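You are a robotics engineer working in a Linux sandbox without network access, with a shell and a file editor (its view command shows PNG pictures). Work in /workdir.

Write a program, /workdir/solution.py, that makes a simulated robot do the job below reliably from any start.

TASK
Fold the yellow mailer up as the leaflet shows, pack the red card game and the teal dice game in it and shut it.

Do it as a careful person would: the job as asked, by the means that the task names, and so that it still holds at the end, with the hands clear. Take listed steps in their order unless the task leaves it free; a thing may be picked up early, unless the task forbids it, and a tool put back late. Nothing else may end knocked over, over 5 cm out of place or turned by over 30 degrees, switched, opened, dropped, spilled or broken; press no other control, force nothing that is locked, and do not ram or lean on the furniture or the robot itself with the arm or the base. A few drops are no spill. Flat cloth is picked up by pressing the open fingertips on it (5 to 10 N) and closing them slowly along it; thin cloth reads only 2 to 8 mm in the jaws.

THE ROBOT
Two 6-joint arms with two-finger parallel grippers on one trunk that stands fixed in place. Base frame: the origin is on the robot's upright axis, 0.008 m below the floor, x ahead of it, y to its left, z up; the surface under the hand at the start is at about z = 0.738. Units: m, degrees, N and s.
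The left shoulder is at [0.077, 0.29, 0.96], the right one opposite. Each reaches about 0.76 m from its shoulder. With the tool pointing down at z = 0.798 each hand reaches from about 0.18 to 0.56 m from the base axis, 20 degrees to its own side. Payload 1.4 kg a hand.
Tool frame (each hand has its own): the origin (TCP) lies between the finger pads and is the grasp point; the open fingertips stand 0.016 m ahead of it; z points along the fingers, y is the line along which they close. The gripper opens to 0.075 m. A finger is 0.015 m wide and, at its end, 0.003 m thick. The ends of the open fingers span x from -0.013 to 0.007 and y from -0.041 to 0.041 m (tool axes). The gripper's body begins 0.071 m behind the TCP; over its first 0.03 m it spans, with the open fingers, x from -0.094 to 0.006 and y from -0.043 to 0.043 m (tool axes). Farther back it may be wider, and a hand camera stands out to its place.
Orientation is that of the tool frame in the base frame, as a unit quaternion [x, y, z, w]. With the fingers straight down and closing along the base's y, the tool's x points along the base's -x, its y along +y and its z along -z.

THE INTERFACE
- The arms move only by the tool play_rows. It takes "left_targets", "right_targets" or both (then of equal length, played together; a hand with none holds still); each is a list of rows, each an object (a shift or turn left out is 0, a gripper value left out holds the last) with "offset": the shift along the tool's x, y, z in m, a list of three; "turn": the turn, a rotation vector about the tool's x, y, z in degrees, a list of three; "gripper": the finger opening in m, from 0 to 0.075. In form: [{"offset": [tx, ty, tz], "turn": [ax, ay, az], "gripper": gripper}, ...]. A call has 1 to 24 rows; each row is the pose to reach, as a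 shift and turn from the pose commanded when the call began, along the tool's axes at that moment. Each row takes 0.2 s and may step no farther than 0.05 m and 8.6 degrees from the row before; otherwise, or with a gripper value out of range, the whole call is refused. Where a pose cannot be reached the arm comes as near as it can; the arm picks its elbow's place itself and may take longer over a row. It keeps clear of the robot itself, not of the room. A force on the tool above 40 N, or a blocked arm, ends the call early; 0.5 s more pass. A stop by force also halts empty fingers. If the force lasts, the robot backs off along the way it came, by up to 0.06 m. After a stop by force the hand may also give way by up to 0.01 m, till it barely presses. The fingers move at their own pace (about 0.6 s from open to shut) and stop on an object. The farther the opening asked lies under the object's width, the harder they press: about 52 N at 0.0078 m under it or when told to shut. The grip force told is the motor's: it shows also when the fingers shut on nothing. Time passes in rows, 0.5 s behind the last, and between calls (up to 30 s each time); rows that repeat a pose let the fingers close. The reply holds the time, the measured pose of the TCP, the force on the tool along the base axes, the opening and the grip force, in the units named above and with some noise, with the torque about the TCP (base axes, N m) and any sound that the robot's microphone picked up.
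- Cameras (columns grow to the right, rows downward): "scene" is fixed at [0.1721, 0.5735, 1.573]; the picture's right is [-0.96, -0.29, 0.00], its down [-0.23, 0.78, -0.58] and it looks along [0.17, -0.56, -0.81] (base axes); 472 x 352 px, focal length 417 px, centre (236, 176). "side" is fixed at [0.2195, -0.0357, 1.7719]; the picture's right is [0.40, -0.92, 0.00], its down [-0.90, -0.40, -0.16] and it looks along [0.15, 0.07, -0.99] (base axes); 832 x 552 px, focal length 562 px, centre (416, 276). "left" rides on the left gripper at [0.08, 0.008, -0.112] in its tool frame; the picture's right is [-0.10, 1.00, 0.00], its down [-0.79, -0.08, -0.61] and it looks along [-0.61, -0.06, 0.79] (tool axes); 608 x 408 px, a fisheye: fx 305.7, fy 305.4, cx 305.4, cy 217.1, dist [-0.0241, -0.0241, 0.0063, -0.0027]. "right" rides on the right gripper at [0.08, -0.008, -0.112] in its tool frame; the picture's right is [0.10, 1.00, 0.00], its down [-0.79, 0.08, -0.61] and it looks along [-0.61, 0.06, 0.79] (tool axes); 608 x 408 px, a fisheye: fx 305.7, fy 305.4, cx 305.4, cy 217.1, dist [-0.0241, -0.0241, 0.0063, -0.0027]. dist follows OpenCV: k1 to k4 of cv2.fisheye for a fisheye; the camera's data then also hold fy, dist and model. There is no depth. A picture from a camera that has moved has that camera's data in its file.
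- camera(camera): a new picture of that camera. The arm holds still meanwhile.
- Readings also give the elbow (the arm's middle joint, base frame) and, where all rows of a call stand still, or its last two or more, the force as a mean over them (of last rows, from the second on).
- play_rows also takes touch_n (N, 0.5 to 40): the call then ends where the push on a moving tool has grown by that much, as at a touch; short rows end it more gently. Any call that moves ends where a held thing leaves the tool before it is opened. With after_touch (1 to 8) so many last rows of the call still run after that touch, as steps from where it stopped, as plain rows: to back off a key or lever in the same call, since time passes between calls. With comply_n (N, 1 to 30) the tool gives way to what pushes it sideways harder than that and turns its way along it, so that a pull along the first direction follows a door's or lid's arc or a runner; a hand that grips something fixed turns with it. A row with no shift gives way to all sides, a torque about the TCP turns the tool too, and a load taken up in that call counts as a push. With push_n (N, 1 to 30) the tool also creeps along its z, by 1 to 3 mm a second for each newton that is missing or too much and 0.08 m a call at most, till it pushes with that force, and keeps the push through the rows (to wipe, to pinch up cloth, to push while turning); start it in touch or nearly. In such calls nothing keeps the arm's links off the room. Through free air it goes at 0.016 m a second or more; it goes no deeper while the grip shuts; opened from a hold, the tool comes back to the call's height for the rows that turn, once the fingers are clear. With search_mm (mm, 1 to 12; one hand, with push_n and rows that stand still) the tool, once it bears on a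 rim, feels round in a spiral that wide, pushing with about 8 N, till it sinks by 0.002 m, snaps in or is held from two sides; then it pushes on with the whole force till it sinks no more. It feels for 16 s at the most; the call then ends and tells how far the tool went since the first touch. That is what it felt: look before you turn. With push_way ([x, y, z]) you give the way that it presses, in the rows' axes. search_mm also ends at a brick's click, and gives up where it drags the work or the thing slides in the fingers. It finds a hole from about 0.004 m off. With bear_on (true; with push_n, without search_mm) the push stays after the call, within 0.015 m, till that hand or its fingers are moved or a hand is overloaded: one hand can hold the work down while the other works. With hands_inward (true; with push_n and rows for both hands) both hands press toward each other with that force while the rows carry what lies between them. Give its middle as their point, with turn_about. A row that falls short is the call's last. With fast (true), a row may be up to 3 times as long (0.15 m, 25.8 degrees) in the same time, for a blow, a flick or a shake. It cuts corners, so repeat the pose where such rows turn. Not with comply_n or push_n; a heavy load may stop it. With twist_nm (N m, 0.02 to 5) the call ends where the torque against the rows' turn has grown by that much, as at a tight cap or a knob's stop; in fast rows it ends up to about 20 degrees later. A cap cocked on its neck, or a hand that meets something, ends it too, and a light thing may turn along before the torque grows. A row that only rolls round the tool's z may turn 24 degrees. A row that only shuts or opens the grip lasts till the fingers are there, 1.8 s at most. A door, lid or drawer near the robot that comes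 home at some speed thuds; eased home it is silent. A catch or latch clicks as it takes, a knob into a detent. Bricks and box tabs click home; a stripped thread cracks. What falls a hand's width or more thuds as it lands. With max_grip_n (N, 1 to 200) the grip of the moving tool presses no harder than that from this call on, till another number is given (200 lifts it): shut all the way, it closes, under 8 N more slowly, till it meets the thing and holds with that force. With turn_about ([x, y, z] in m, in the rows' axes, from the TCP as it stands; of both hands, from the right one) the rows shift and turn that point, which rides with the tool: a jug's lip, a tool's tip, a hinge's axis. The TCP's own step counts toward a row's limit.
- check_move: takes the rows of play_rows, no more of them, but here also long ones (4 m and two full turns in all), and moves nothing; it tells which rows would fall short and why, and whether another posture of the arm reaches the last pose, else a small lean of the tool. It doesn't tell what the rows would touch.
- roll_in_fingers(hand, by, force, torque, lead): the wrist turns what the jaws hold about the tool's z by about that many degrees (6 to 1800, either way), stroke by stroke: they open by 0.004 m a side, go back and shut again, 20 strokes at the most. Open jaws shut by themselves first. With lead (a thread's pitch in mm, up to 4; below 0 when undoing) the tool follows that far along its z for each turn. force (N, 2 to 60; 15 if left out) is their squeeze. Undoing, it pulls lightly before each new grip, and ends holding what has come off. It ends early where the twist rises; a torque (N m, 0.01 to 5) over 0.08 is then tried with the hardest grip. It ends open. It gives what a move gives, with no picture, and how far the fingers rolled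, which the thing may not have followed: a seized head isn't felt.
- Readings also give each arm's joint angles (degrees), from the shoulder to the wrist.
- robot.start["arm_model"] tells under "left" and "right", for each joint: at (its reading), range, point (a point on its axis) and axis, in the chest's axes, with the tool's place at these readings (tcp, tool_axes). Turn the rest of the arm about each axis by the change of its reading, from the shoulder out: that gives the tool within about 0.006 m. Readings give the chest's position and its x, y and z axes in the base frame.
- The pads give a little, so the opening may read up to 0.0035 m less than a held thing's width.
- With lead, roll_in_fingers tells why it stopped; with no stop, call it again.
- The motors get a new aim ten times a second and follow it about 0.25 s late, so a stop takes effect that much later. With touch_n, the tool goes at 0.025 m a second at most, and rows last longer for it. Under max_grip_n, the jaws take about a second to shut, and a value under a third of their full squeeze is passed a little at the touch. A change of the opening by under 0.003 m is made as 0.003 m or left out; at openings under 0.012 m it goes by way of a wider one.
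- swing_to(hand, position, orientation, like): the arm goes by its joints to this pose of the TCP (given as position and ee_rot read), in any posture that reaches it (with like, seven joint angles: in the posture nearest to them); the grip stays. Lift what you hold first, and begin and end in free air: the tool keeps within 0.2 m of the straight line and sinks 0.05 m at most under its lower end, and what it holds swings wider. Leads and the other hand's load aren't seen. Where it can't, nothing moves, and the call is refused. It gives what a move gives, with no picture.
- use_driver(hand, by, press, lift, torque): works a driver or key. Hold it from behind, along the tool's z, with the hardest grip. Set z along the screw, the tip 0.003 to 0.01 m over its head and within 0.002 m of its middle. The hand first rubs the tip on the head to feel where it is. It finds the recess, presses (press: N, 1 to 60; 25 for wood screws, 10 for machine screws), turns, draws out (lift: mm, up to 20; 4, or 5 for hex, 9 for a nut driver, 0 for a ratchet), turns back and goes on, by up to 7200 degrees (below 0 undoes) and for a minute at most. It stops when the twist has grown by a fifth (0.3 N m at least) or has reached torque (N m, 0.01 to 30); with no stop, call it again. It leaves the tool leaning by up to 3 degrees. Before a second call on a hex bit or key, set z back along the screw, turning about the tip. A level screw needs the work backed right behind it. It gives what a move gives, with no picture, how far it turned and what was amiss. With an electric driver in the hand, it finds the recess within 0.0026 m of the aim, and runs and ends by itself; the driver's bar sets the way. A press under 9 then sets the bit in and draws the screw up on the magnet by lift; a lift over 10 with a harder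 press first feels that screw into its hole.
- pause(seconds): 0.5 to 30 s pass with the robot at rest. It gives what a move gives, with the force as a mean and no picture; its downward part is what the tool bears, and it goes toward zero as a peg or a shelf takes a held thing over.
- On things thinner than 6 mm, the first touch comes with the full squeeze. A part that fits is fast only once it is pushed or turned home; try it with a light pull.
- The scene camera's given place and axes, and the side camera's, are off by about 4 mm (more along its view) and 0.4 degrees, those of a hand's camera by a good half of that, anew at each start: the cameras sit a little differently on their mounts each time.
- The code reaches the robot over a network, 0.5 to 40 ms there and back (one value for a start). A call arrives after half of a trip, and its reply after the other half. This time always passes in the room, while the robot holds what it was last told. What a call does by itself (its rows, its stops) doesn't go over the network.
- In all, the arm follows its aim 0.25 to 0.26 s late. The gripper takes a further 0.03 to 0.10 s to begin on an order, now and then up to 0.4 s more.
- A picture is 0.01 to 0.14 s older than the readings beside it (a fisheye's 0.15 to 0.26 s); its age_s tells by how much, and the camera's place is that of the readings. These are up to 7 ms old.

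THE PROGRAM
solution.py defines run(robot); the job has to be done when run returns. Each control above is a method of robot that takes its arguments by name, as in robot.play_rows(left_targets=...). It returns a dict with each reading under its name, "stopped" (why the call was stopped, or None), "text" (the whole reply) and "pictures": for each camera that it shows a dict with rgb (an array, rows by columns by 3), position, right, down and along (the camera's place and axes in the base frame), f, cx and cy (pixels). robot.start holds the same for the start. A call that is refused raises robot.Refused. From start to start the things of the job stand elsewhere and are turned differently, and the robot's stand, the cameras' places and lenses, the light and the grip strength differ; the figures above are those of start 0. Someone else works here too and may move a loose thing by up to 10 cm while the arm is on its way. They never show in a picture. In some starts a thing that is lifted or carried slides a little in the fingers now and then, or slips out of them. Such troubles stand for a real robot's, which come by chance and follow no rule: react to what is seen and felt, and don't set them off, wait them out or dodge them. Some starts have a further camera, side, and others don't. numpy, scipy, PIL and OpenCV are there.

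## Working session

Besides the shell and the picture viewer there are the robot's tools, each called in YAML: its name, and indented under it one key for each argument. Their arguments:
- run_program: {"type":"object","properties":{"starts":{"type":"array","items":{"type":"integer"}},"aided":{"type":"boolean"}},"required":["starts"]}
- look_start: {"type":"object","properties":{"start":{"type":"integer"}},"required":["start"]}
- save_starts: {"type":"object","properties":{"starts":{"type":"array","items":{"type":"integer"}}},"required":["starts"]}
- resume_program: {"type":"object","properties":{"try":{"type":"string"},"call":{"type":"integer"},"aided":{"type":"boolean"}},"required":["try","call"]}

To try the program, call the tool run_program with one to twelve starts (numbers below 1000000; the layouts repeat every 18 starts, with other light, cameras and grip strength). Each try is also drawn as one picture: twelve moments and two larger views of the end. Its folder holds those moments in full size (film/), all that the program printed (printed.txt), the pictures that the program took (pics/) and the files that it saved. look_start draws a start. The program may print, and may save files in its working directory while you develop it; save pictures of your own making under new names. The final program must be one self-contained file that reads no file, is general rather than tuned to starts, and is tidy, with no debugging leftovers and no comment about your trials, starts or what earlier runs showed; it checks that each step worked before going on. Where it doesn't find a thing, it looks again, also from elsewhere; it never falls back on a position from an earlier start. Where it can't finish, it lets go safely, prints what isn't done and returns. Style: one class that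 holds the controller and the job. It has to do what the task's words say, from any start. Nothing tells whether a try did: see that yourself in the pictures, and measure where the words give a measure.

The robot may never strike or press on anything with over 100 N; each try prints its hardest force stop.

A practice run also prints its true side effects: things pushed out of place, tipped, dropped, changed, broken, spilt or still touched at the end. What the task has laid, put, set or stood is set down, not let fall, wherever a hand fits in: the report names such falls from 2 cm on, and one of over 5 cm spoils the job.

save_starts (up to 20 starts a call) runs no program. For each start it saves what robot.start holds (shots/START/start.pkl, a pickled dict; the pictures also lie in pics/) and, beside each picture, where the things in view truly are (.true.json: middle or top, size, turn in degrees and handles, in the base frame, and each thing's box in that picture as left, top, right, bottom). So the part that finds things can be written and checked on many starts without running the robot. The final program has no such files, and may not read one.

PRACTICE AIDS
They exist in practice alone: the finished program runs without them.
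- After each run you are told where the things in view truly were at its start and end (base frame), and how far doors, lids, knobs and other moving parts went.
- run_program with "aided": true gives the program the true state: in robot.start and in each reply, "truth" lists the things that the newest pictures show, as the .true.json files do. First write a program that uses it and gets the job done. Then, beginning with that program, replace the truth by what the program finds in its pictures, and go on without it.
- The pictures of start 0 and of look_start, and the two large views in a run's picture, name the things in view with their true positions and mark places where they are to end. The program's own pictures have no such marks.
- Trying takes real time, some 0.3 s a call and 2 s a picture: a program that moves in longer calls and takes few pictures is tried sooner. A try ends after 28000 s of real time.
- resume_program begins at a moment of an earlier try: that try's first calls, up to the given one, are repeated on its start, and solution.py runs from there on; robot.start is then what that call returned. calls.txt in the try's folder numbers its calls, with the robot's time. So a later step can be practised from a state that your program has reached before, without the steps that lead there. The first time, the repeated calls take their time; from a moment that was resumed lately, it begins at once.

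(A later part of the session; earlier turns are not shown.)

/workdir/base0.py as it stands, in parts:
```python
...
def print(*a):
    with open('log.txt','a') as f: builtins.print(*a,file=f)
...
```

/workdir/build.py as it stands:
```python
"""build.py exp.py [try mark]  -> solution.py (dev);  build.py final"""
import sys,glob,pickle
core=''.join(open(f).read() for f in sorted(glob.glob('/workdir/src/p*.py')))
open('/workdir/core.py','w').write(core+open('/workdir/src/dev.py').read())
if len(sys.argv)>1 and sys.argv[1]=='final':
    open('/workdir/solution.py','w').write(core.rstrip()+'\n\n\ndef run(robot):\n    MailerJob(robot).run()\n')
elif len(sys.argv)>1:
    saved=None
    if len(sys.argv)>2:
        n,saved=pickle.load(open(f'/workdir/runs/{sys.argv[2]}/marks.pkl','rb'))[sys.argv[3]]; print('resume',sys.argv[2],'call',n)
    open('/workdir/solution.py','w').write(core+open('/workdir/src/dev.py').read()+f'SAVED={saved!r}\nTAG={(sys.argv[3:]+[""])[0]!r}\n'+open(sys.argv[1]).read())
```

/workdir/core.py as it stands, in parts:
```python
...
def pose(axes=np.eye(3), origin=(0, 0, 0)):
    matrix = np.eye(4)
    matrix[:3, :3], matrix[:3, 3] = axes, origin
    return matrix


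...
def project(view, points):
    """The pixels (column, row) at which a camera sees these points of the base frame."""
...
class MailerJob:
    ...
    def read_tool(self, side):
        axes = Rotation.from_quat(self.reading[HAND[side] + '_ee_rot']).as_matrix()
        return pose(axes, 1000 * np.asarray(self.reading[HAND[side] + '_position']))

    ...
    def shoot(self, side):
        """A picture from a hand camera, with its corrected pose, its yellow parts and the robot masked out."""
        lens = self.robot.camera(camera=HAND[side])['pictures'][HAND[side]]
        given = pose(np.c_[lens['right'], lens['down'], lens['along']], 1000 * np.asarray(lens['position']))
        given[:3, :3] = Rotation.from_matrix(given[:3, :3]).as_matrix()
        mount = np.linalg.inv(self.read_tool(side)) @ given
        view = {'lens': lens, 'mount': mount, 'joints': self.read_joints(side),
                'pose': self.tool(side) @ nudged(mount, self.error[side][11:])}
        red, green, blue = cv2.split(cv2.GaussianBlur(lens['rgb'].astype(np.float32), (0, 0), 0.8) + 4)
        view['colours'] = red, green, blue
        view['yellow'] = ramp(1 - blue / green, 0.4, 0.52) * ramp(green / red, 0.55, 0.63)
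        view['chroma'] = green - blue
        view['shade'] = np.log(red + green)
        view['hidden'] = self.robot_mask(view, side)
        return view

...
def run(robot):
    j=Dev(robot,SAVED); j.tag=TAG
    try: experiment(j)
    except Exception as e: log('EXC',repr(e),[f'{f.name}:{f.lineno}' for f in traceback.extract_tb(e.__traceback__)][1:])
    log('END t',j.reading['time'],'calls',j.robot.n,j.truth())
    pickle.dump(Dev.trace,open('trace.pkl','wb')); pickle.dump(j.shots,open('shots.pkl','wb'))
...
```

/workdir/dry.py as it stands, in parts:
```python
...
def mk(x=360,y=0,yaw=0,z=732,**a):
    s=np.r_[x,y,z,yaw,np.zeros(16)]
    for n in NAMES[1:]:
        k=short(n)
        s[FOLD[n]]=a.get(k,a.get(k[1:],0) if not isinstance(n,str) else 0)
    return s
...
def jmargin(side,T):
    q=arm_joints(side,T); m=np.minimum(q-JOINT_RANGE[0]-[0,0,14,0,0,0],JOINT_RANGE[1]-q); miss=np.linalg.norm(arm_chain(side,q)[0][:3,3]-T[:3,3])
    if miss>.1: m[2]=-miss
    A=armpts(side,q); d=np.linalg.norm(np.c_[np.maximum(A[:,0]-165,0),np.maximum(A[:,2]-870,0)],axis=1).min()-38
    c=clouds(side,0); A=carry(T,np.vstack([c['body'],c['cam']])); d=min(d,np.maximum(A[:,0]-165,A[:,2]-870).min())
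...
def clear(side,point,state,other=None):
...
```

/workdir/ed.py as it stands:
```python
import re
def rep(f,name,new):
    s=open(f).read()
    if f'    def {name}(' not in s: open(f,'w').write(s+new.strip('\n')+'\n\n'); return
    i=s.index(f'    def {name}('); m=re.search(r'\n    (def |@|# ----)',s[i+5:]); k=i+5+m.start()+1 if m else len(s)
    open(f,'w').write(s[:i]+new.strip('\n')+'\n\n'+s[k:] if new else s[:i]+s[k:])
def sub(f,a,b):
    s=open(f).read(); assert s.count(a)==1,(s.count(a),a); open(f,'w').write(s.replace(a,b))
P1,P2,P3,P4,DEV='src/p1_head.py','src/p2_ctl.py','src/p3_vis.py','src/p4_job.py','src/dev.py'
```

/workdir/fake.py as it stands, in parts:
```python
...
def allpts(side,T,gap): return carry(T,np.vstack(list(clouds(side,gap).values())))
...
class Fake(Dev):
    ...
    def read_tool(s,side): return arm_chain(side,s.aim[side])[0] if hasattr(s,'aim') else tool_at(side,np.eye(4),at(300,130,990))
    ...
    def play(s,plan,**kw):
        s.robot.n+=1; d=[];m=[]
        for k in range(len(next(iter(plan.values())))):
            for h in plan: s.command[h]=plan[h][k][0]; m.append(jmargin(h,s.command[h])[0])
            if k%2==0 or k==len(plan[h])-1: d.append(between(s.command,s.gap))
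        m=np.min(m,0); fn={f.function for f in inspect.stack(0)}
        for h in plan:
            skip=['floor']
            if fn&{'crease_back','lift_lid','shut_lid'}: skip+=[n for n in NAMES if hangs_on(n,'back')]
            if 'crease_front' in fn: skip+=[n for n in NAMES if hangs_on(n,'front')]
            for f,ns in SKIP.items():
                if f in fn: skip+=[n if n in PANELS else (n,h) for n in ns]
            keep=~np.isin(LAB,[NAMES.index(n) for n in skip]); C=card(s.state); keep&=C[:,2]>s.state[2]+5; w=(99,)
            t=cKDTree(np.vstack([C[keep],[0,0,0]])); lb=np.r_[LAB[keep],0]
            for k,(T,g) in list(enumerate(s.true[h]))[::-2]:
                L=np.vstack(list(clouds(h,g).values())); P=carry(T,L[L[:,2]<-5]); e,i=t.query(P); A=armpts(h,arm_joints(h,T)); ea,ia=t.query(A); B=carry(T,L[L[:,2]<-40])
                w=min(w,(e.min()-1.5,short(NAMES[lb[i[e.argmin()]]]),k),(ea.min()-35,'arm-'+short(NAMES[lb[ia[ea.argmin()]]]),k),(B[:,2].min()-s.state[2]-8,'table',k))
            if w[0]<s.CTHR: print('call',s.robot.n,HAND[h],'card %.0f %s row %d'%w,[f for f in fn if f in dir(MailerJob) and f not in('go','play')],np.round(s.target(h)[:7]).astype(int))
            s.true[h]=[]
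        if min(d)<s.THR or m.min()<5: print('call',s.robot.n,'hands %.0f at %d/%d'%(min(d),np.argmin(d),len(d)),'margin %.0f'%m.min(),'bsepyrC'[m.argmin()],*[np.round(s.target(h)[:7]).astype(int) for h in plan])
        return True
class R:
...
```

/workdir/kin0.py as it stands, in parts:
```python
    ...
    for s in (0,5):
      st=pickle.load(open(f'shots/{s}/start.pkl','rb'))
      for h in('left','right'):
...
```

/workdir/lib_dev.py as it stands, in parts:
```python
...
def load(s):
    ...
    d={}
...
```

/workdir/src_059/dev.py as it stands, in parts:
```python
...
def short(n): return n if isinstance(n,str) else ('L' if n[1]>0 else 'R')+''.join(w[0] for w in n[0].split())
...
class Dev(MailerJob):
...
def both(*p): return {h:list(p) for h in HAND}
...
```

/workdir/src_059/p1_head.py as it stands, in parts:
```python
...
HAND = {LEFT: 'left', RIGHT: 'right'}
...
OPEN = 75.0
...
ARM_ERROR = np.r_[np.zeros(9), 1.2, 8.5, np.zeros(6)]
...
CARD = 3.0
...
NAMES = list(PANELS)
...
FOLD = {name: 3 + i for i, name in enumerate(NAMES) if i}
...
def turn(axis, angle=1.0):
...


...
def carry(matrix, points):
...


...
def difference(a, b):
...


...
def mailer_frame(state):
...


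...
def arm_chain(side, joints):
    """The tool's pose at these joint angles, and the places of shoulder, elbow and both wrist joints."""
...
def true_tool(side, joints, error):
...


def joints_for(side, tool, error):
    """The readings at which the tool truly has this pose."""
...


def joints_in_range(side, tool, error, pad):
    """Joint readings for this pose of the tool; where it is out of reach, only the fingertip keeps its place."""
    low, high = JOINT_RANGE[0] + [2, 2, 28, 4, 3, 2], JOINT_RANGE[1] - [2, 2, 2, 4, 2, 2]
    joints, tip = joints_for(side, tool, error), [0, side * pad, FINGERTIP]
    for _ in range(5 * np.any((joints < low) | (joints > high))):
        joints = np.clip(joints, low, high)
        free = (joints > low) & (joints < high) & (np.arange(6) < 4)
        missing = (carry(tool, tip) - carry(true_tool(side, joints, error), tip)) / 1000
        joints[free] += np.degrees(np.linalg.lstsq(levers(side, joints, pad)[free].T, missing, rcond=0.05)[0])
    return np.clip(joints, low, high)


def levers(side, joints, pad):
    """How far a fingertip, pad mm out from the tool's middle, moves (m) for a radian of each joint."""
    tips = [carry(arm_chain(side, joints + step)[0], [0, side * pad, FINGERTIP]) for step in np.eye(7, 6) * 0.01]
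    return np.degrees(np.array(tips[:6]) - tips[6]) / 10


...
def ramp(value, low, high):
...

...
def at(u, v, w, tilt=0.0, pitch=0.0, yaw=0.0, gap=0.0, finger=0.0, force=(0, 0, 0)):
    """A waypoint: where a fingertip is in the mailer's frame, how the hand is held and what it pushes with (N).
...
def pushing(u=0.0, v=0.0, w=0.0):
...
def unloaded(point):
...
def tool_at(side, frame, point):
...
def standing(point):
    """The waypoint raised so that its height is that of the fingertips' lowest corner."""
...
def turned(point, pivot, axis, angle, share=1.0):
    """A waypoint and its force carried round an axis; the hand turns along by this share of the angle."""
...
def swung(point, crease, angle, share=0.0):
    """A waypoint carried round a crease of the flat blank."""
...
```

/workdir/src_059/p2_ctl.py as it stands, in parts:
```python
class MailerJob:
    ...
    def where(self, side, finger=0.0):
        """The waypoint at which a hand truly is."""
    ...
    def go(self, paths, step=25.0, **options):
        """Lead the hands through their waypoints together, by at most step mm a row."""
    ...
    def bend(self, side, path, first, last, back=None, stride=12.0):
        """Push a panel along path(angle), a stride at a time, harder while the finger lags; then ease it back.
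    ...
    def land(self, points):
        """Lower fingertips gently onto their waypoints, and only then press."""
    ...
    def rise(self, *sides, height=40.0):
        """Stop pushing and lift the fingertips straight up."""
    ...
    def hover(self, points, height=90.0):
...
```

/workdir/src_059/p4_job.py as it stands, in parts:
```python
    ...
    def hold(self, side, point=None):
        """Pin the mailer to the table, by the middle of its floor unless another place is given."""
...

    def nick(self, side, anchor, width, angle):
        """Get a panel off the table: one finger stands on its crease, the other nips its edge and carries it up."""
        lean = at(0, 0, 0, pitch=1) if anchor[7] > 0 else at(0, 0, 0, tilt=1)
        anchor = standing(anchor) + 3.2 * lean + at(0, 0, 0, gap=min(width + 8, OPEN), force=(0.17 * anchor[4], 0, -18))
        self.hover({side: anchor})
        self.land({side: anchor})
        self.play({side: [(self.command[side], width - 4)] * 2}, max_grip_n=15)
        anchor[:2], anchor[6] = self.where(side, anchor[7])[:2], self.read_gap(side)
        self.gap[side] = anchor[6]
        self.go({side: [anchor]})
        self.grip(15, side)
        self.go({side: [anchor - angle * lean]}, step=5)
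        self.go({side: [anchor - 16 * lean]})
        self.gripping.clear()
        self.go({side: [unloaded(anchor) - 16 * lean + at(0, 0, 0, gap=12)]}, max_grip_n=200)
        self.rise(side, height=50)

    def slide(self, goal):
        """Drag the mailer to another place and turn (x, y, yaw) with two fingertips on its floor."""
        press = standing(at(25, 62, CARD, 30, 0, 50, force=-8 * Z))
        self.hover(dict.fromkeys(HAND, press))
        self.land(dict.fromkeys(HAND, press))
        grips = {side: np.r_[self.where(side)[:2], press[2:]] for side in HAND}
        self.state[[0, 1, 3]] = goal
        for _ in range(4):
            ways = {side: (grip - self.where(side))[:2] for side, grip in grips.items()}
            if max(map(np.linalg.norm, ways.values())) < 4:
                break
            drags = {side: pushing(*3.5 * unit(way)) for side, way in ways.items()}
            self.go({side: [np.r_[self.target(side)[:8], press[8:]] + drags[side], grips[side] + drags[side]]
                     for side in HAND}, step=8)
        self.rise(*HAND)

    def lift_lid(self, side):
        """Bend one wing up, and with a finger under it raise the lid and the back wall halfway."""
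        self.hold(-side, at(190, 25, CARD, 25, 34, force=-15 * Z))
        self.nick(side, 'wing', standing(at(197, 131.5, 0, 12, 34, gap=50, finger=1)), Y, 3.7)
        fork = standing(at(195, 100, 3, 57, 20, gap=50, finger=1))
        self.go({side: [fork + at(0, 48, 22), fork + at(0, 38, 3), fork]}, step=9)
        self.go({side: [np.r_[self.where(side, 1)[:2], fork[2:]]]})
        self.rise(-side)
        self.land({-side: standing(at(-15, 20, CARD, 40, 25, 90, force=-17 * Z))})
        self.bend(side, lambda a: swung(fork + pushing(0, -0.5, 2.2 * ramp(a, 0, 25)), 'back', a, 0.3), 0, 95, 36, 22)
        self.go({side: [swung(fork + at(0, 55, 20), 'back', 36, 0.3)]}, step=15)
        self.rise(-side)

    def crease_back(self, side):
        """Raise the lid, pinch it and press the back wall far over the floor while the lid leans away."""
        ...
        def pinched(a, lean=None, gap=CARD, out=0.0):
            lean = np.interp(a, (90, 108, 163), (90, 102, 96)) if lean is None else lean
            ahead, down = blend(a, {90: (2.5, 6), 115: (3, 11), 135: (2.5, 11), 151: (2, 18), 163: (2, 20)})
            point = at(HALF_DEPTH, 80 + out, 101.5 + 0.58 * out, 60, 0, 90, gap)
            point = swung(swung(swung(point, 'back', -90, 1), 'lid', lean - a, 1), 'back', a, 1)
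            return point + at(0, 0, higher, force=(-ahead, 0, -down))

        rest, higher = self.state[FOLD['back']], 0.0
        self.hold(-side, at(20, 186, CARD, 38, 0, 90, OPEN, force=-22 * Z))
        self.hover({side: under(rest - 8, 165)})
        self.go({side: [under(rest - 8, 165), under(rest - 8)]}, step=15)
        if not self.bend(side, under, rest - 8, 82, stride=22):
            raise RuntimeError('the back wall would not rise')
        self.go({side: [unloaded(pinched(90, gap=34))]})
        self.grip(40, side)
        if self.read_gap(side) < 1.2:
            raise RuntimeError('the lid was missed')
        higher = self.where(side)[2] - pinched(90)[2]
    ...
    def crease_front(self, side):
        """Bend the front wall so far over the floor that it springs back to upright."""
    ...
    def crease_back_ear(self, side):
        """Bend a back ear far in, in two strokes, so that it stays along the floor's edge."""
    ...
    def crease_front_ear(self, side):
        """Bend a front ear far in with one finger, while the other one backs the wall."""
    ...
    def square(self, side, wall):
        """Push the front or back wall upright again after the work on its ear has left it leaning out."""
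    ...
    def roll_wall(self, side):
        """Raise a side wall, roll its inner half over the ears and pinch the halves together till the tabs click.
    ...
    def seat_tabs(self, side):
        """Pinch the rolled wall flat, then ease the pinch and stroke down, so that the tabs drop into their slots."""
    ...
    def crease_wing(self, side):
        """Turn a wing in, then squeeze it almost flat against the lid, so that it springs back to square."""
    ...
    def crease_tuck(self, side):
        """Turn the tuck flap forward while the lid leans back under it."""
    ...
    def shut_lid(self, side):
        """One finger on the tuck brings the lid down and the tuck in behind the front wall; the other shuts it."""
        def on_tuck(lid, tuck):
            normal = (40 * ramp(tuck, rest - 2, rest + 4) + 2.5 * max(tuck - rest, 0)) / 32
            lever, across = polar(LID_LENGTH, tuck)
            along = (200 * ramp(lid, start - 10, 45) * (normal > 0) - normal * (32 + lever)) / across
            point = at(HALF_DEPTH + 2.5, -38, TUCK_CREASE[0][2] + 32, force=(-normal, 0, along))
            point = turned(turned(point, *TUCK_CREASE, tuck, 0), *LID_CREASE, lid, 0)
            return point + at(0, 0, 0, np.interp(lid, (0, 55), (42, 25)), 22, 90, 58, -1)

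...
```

```bash
cd /workdir && cat > t.py <<'E'
from ed import *
sub(P4,"TUCK_CREASE[0][2] + 32, force","TUCK_CREASE[0][2] + 38 - 6 * ramp(lid, 0, 45), force")
rep(P4,'lift_lid','''
    def lift_lid(self, side):
        """With a finger under the wing that has been bent up, raise the lid and the back wall a first time."""
        fork = standing(at(195, 106, 1.5, 57, 20, gap=50, finger=1))
        self.hover({side: fork + at(0, 34, 0)}, 50)
        self.go({side: [fork + at(0, 34, 14), fork + at(0, 32, 1), fork + pushing(v=-0.5)]}, step=8)
        if not self.bend(side, lambda a: swung(fork + pushing(0, -0.5, 2.2 * ramp(a, 0, 25)), 'back', a, 0.3), 0, 92, 36, 22):
            raise RuntimeError('the lid would not rise')
        self.go({side: [swung(fork + at(0, 55, 20), 'back', 36, 0.3)]}, step=15)
''')
sub(P4,"        self.hold(-side, at(20, 186, CARD, 38, 0, 90, OPEN, force=-22 * Z))\n","")
E
python t.py; python build.py; cat > seq.py <<'E'
from fake import *
FLAP=at(20,186,CARD,38,0,90,OPEN,force=-20*Z); PARK=at(-20,260,150,25,10,60,OPEN)
def guess(j,**k):
    for n in NAMES:
        if short(n) in k: j.state[FOLD[n]]=k[short(n)]
        elif not isinstance(n,str) and short(n)[1:] in k: j.state[FOLD[n]]=k[short(n)[1:]]
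def stages(j,W=1):
    yield 'wnick',lambda:j.nick(W,at(197,75,CARD,0,36,0,0,-1),57,36)
    yield 'lift',lambda:(j.hold(-W,FLAP),j.lift_lid(W)); guess(j,back=33)
    yield 'back',lambda:(j.hold(-W,FLAP),j.crease_back(W)); guess(j,back=86,lid=-26,be=-37)
    yield 'slide',lambda:j.slide(j.state[[0,1,3]])
    yield 'fnick',lambda:j.nick(W,at(-56,26,CARD,0,0,90,0,1),67,44)
    yield 'front',lambda:(j.hold(-W,FLAP),j.crease_front(W)); guess(j,front=89,fe=-19)
    yield 'snick',lambda:j.nick(W,at(-10,149,CARD,0,17,0,0,-1),66,44); guess(j,i=14)
    yield 'bear',lambda:(j.hold(-W),j.crease_back_ear(W),guess(j,Lbe=86),j.square(W,'back'))
    yield 'fear',lambda:(j.hold(-W),j.crease_front_ear(W),guess(j,Lfe=86),j.square(W,'front'))
    yield 'roll',lambda:(j.hold(-W),j.roll_wall(W),j.seat_tabs(W)); guess(j,be=90,fe=90,o=90,t=82,i=98,back=90)
    yield 'wing',lambda:j.crease_wing(W); guess(j,w=90,lid=-18)
    yield 'tuck',lambda:j.crease_tuck(W); guess(j,tuck=61,lid=-20)
    yield 'shut',lambda:j.shut_lid(W)
class Rec(Fake):
    def play(s,plan,**k): pass
    def read_gap(s,h): return max(s.gap[h],2.2)
    def grip(s,f,*h):
        if f>20: Fake.grip(s,f,*h)
    def lead(s,h,p): s.rec.append((h,p.copy())); return Dev.lead(s,h,p)
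def start(j,x,y,yaw):
    j.state=mk(x,y,yaw)
    for h in HAND: j.aim[h]=joints_for(h,tool_at(h,j.frame,PARK),j.error[h]); j.command[h]=j.read_tool(h); j.force[h]=np.zeros(3)
def record():
    j=Rec(R()); start(j,370,0,0); out={}
    for n,f in stages(j):
        j.rec=[]; j.go(both(PARK)); j.rec=[]; f(); out[n]=j.rec
    return out
if __name__=='__main__':
    j=Fake(R()); start(j,*map(float,sys.argv[1:4]))
    for n,f in stages(j):
        if n in sys.argv[4:]: print('--',n); start_=j.state.copy(); start(j,*start_[[0,1,3]]); j.state=start_; f()
E
cat > t.py <<'E'
from seq import *
O=record(); pickle.dump(O,open('rec.pkl','wb'))
def bad(rec,x,y,yaw):
    F=mailer_frame(mk(x,y,yaw)); w=0; c=99
    for h,p in rec[::3]:
        T=tool_at(h,F,p); q=joints_in_range(h,T,ARM_ERROR,p[6]*p[7]/2); S=true_tool(h,q,ARM_ERROR); d=difference(S,T); tip=[0,h*p[6]*p[7]/2,16]
        w=max(w,np.linalg.norm(d[3:])+3*np.linalg.norm(carry(S,tip)-carry(T,tip))); c=min(c,jmargin(h,arm_chain(h,q)[0])[0][6])
    return '  C' if c<10 else f'{w:3.0f}' if w>.5 else '  .'
print('Y=-150..150 step 50; X=',(270,330,380,420))
for n,rec in O.items(): print(f'{n:6s}',' |'.join(''.join(bad(rec,x,y,0) for y in range(-150,151,50)) for x in (270,330,380,420)))
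E
time python t.py; python seq.py 385 0 0 wnick lift slide fnick front | cut -c1-110 | head -20
```

```text
Y=-150..150 step 50; X= (270, 330, 380, 420)
wnick    1  .  .  .  .  .  . |  8  .  .  .  .  .  . | 16  7  .  .  .  .  . | 24 14  6  .  .  .  .
lift     C  C  C  C  C  C  C |  .  .  .  .  .  .  . |  .  .  .  .  .  .  . |  .  .  .  .  .  .  .
back     5  .  .  .  .  3  8 |  .  .  .  .  .  8274 |  .  .  .  . 27155188 |  3  1  4 89244292318
slide    .  .  .  .  .  .  . |  .  .  .  .  .  .  . |  .  .  .  .  .  .  . |  .  .  .  .  .  .  .
fnick    C  C  C  C  C  C  C | 45  1  .  .  .  .  . |120 46  2  .  .  .  . |169 44104  2  .  .  .
front    C  C  C  C  C  C  C |  C  C  C  C  C  C  C |  .  .  .  .  .  .  . |  .  .  .  .  .  .  .
snick    C  C  C  C  C  C  C |  .  .  .  .  .  .  . |  .  .  .  .  .  .  . |  .  .  .  .  .  .  .
bear     C  C  C  C  C  C  C |  .  .  .  .  .  2 11 |  .  .  .  .  .161254 |  .  .  .  . 62119165
fear     C  C  C  C  C  C  C |  C  C  C  C  C  C  C |  .  .  .  .  .  .  6 |  .  .  .  .  .  .  .
roll     C  C  C  C  C  C  C |  C  C  C  C  C  C  C |  .  .  .  .  .  .  . |  .  .  .  .  .  .  2
wing     C  C  C  C  C  C  C | 17  9  .  .  1 11 14 | 21 13  3  .  .  6 11 |309245171  .  2  9 14
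tuck     C  C  C  C  C  C  C |  .  .  .  .  .  .  3 |  .  .  .  .  .  .  6 |  6  1  .  .  .  3  9
shut     C  C  C  C  C  C  C |  .  .  .  .  .  .  . |  4  .  .  .  .  .  . | 11  4  .  .  .  .  .
-- wnick
-- lift
-- slide
call 31 left card -0 lid row 1 ['slide', 'land'] [25 62 41 30  0 50  0]
call 31 right card -0 lid row 1 ['slide', 'land'] [25 62 41 30  0 50  0]
call 32 left card -7 arm-tuck row 3 ['slide', 'land'] [25 62 13 30  0 50  0]
call 32 right card -7 arm-tuck row 3 ['slide', 'land'] [25 62 13 30  0 50  0]
call 33 left card -10 arm-tuck row 1 ['slide', 'land'] [25 62  6 30  0 50  0]
call 33 right card -10 arm-tuck row 1 ['slide', 'land'] [25 62  6 30  0 50  0]
call 34 left card -10 arm-tuck row 0 ['rise', 'slide'] [25 62 46 30  0 50  0]
call 34 right card -10 arm-tuck row 0 ['rise', 'slide'] [25 62 46 30  0 50  0]
call 34 hands 19 at 1/3 margin 58 p [25 62 46 30  0 50  0] [25 62 46 30  0 50  0]
-- fnick
call 42 left card -19 arm-lid row 7 ['nick'] [-86  27  26   3 -37  90  75]
-- front
real	0m11.547s
user	0m11.688s
sys	0m0.044s
```

```bash
cd /workdir && cat > t.py <<'E'
from ed import *
s=open(P1).read(); i=s.index("    for _ in range(5 * np.any"); k=s.index("def levers")
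open(P1,'w').write(s[:i]+'''    for _ in range(6 * np.any((joints < low) | (joints > high))):
        joints = np.clip(joints, low, high)
        moves = levers(side, joints, pad) * ((joints > low) & (joints < high))[:, None]
        missing = (carry(tool, tip) - carry(true_tool(side, joints, error), tip)) / 1000
        joints += np.degrees(moves @ np.linalg.solve(moves.T @ moves + 0.03 ** 2 * np.eye(3), missing))
    return np.clip(joints, low, high)


'''+s[k:])
rep(P4,'nick','''
    def nick(self, side, anchor, width, angle):
        """Get a panel off the table: one finger stands on its crease, the other nips its edge and carries it up."""
        def rocked(by):
            return np.r_[turned(anchor, anchor[:3], Y if anchor[7] > 0 else X, by)[:8], anchor[8:]]

        anchor = standing(anchor) + at(0, 0, 0, gap=min(width + 8, OPEN), force=(0.17 * anchor[4], -0.17 * anchor[3], -18))
        self.hover({side: rocked(-3.2)})
        self.land({side: rocked(-3.2)})
        self.play({side: [(self.command[side], width - 4)] * 2}, max_grip_n=15)
        anchor[:2], anchor[6] = self.where(side, anchor[7])[:2], self.read_gap(side)
        self.gap[side] = anchor[6]
        self.go({side: [rocked(-3.2)]})
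        self.grip(15, side)
        self.go({side: [rocked(angle / 2), rocked(angle)]}, step=5)
        self.go({side: [rocked(16)]})
        self.gripping.clear()
        self.go({side: [unloaded(rocked(16)) + at(0, 0, 0, gap=12)]}, max_grip_n=200)
        self.rise(side, height=50)
''')
sub(P4,"at(25, 62, CARD, 30, 0, 50, force","at(-10, 62, CARD, 35, 12, 80, force")
sub('seq.py',"at(-56,26,CARD,0,0,90,0,1)","at(-56,72,CARD,33,0,90,0,1)")
E
python t.py; python build.py; cat > t.py <<'E'
from seq import *
import json,glob
O=record(); pickle.dump(O,open('rec.pkl','wb'))
def bad(rec,x,y,yaw):
    F=mailer_frame(mk(x,y,yaw)); w=0; c=99
    for h,p in rec[::3]:
        T=tool_at(h,F,p); q=joints_in_range(h,T,ARM_ERROR,p[6]*p[7]/2); S=true_tool(h,q,ARM_ERROR); d=difference(S,T); tip=[0,h*p[6]*p[7]/2,16]
        w=max(w,np.linalg.norm(d[3:])+3*np.linalg.norm(carry(S,tip)-carry(T,tip))); c=min(c,jmargin(h,arm_chain(h,q)[0])[0][6])
    return '  C' if c<10 else f'{w:3.0f}' if w>.5 else '  .'
for n,rec in O.items():
    P=np.vstack([np.abs(allpts(1,tool_at(1,np.eye(4),p),p[6])*[1,1,1]+[999,0,0])-[999,0,0] for h,p in rec[::2]]); P=P[(P[:,2]<32)&(P[:,1]>190)]
    print(f'{n:6s}',' |'.join(''.join(bad(rec,x,y,y/10) for y in range(-120,121,40)) for x in (360,385,410)), (P[:,0].min().round(),P[:,0].max().round(),P[:,1].max().round()) if len(P) else '')
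for s in range(18):
    T={}
    for f in glob.glob(f'shots/{s}/pics/*.true.json'):
        d=json.load(open(f)); d=d if isinstance(d,list) else d.get('things',d)
        for t in d: T[t['name']]=t
    m=T['yellow mailer']; c=np.array(m['centre'])*1000; y=m['yaw']+90
    print(s,c[:2].astype(int),round(y),*[f"{k[0]}{(np.array(T[k]['centre'])*1000)[:2].astype(int)} uv{((np.array(T[k]['centre'])*1000-c)@turn(Z,y))[:2].astype(int)} {(T[k]['yaw']+90)%180-90:.0f}" for k in('red card game','teal dice game') if k in T])
E
python t.py | sed 's/\[ */[/g'; python seq.py 385 0 0 slide fnick front | cut -c1-110 | head -20
```

```text
wnick   19  9  .  .  .  .  . | 23 14  5  .  .  .  . | 28 19 10  3  .  .  . 
lift     .  .  .  .  .  .  . |  3  .  .  .  .  .  . | 11  .  .  .  .  .  . (np.float64(-27.0), np.float64(241.0), np.float64(215.0))
back    13  4  .  .  .  .  . | 23 13  5  .  .  .  1 | 78 22 14  8 13  2  3 (np.float64(-27.0), np.float64(67.0), np.float64(210.0))
slide    .  .  .  .  .  .  . |  .  .  .  .  .  .  . |  .  .  .  .  .  .  . 
fnick    .  .  .  .  .  .  . |  .  .  .  .  .  .  . |  2  .  .  .  .  .  . 
front    C  C  C  C  C  C  C |  .  .  .  .  C  C  C |  .  .  .  .  .  .  . (np.float64(-27.0), np.float64(67.0), np.float64(210.0))
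snick    .  .  .  .  .  .  C |  .  .  .  .  .  .  . |  .  .  .  .  .  .  . (np.float64(-25.0), np.float64(9.0), np.float64(235.0))
bear     3  .  .  .  .  .  . | 10  1  .  .  .  .  . | 20 72  2  .  .  .  . (np.float64(-29.0), np.float64(189.0), np.float64(264.0))
fear     .  .  .  .  .  C  C |  .  .  .  .  .  .  C |  .  .  .  .  .  .  . (np.float64(-80.0), np.float64(-77.0), np.float64(202.0))
roll     .  .  .  .  .  C  C |  .  .  .  .  .  .  . |  .  .  .  .  .  .  . (np.float64(-10.0), np.float64(90.0), np.float64(321.0))
wing     .  .  .  .  .  .  5 |  .  .  .  .  .  . 41 |  1  .  .  .  . 28102 
tuck     C  .  .  .  .  .  . |  8  .  .  .  .  .  . | 14 35  .  .  .  .  . 
shut     C  .  .  .  .  .  . |  5  .  .  .  .  .  . |  9  2  .  .  .  .  . 
0 [271  -2] 1 r[365 346] uv[100 346] -16 t[354 -275] uv[78 -274] -86
1 [399  39] 7 r[463 343] uv[100 293] 55 t[468 -292] uv[28 -336] 81
2 [448   7] -7 r[501 255] uv[22 252] -3 t[508 -324] uv[99 -321] 87
3 [369 -66] -14 r[392 307] uv[-67 367] -53 t[482 -372] uv[183 -269] 86
4 [307  66] -3 r[342 428] uv[16 363] 89 t[405 -222] uv[112 -282] -2
5 [422 -61] -3 r[533 273] uv[93 339] 22 t[478 -402] uv[73 -337] -83
6 [453 -159] -13 r[563 219] uv[22 393] 20 t[493 -415] uv[96 -240] 70
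7 [279 -27] 11 r[395 320] uv[180 318] -63 t[345 -326] uv[7 -306] 76
8 [330  31] -10 r[386 392] uv[-7 365] 81 t[393 -289] uv[117 -304] -88
9 [404  38] -7 r[449 294] uv[13 259] 3 t[456 -259] uv[87 -288] 83
10 [248 -92] -7 r[355 287] uv[60 389] 87 t[326 -374] uv[111 -270] 82
11 [329  39] 4 r[442 376] uv[136 328] 43 t[388 -253] uv[38 -295] -73
12 [468 -151] -8 r[521 215] uv[1 369] 42 t[527 -385] uv[90 -223] 74
13 [353 -56] 6 r[413 214] uv[87 262] -54 t[428 -361] uv[42 -311] 89
14 [279   1] -20 r[318 365] uv[-87 355] 74 t[339 -331] uv[169 -291] 68
15 [302 -163] 1 r[454 216] uv[158 376] 8 t[364 -436] uv[57 -274] -87
16 [316 -16] 0 r[379 344] uv[63 360] 86 t[451 -341] uv[135 -325] -76
17 [345 -143] -6 r[391 204] uv[9 349] -30 t[336 -410] uv[18 -266] -85
-- slide
-- fnick
call 13 left card -34 arm-Lw row 9 ['nick'] [-83  72  32  42 -36  62  75]
call 14 left card -3 arm-Lw row 1 ['nick'] [-92  72  17  34 -13  81  75]
-- front
```

```bash
cd /workdir
python - <<'E'
import pickle,cv2,numpy as np
from core import *
ims=[]
for s in(0,3,7,10,12,14):
    d=pickle.load(open(f'shots/{s}/start.pkl','rb'))['pictures']; l=d.get('side',d['scene'])
    v=dict(lens=l,pose=pose(np.c_[l['right'],l['down'],l['along']],1000*np.array(l['position'])))
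    g=np.stack(np.meshgrid(np.arange(950,50,-3.),np.arange(620,-620,-3.),[732],indexing='ij'),-1)[:,:,0]; p=project(v,g).astype(np.float32)
    im=cv2.remap(l['rgb'][...,::-1].copy(),p[...,0],p[...,1],1)
    for x in range(100,950,100): cv2.line(im,(0,(950-x)//3),(8,(950-x)//3),(0,0,255))
    cv2.putText(im,str(s),(15,20),0,.7,(0,0,255),2); ims.append(im)
cv2.imwrite('v/m.png',np.vstack([np.hstack(ims[:3]),np.hstack(ims[3:])]))
E
```

```text
(no output)
```

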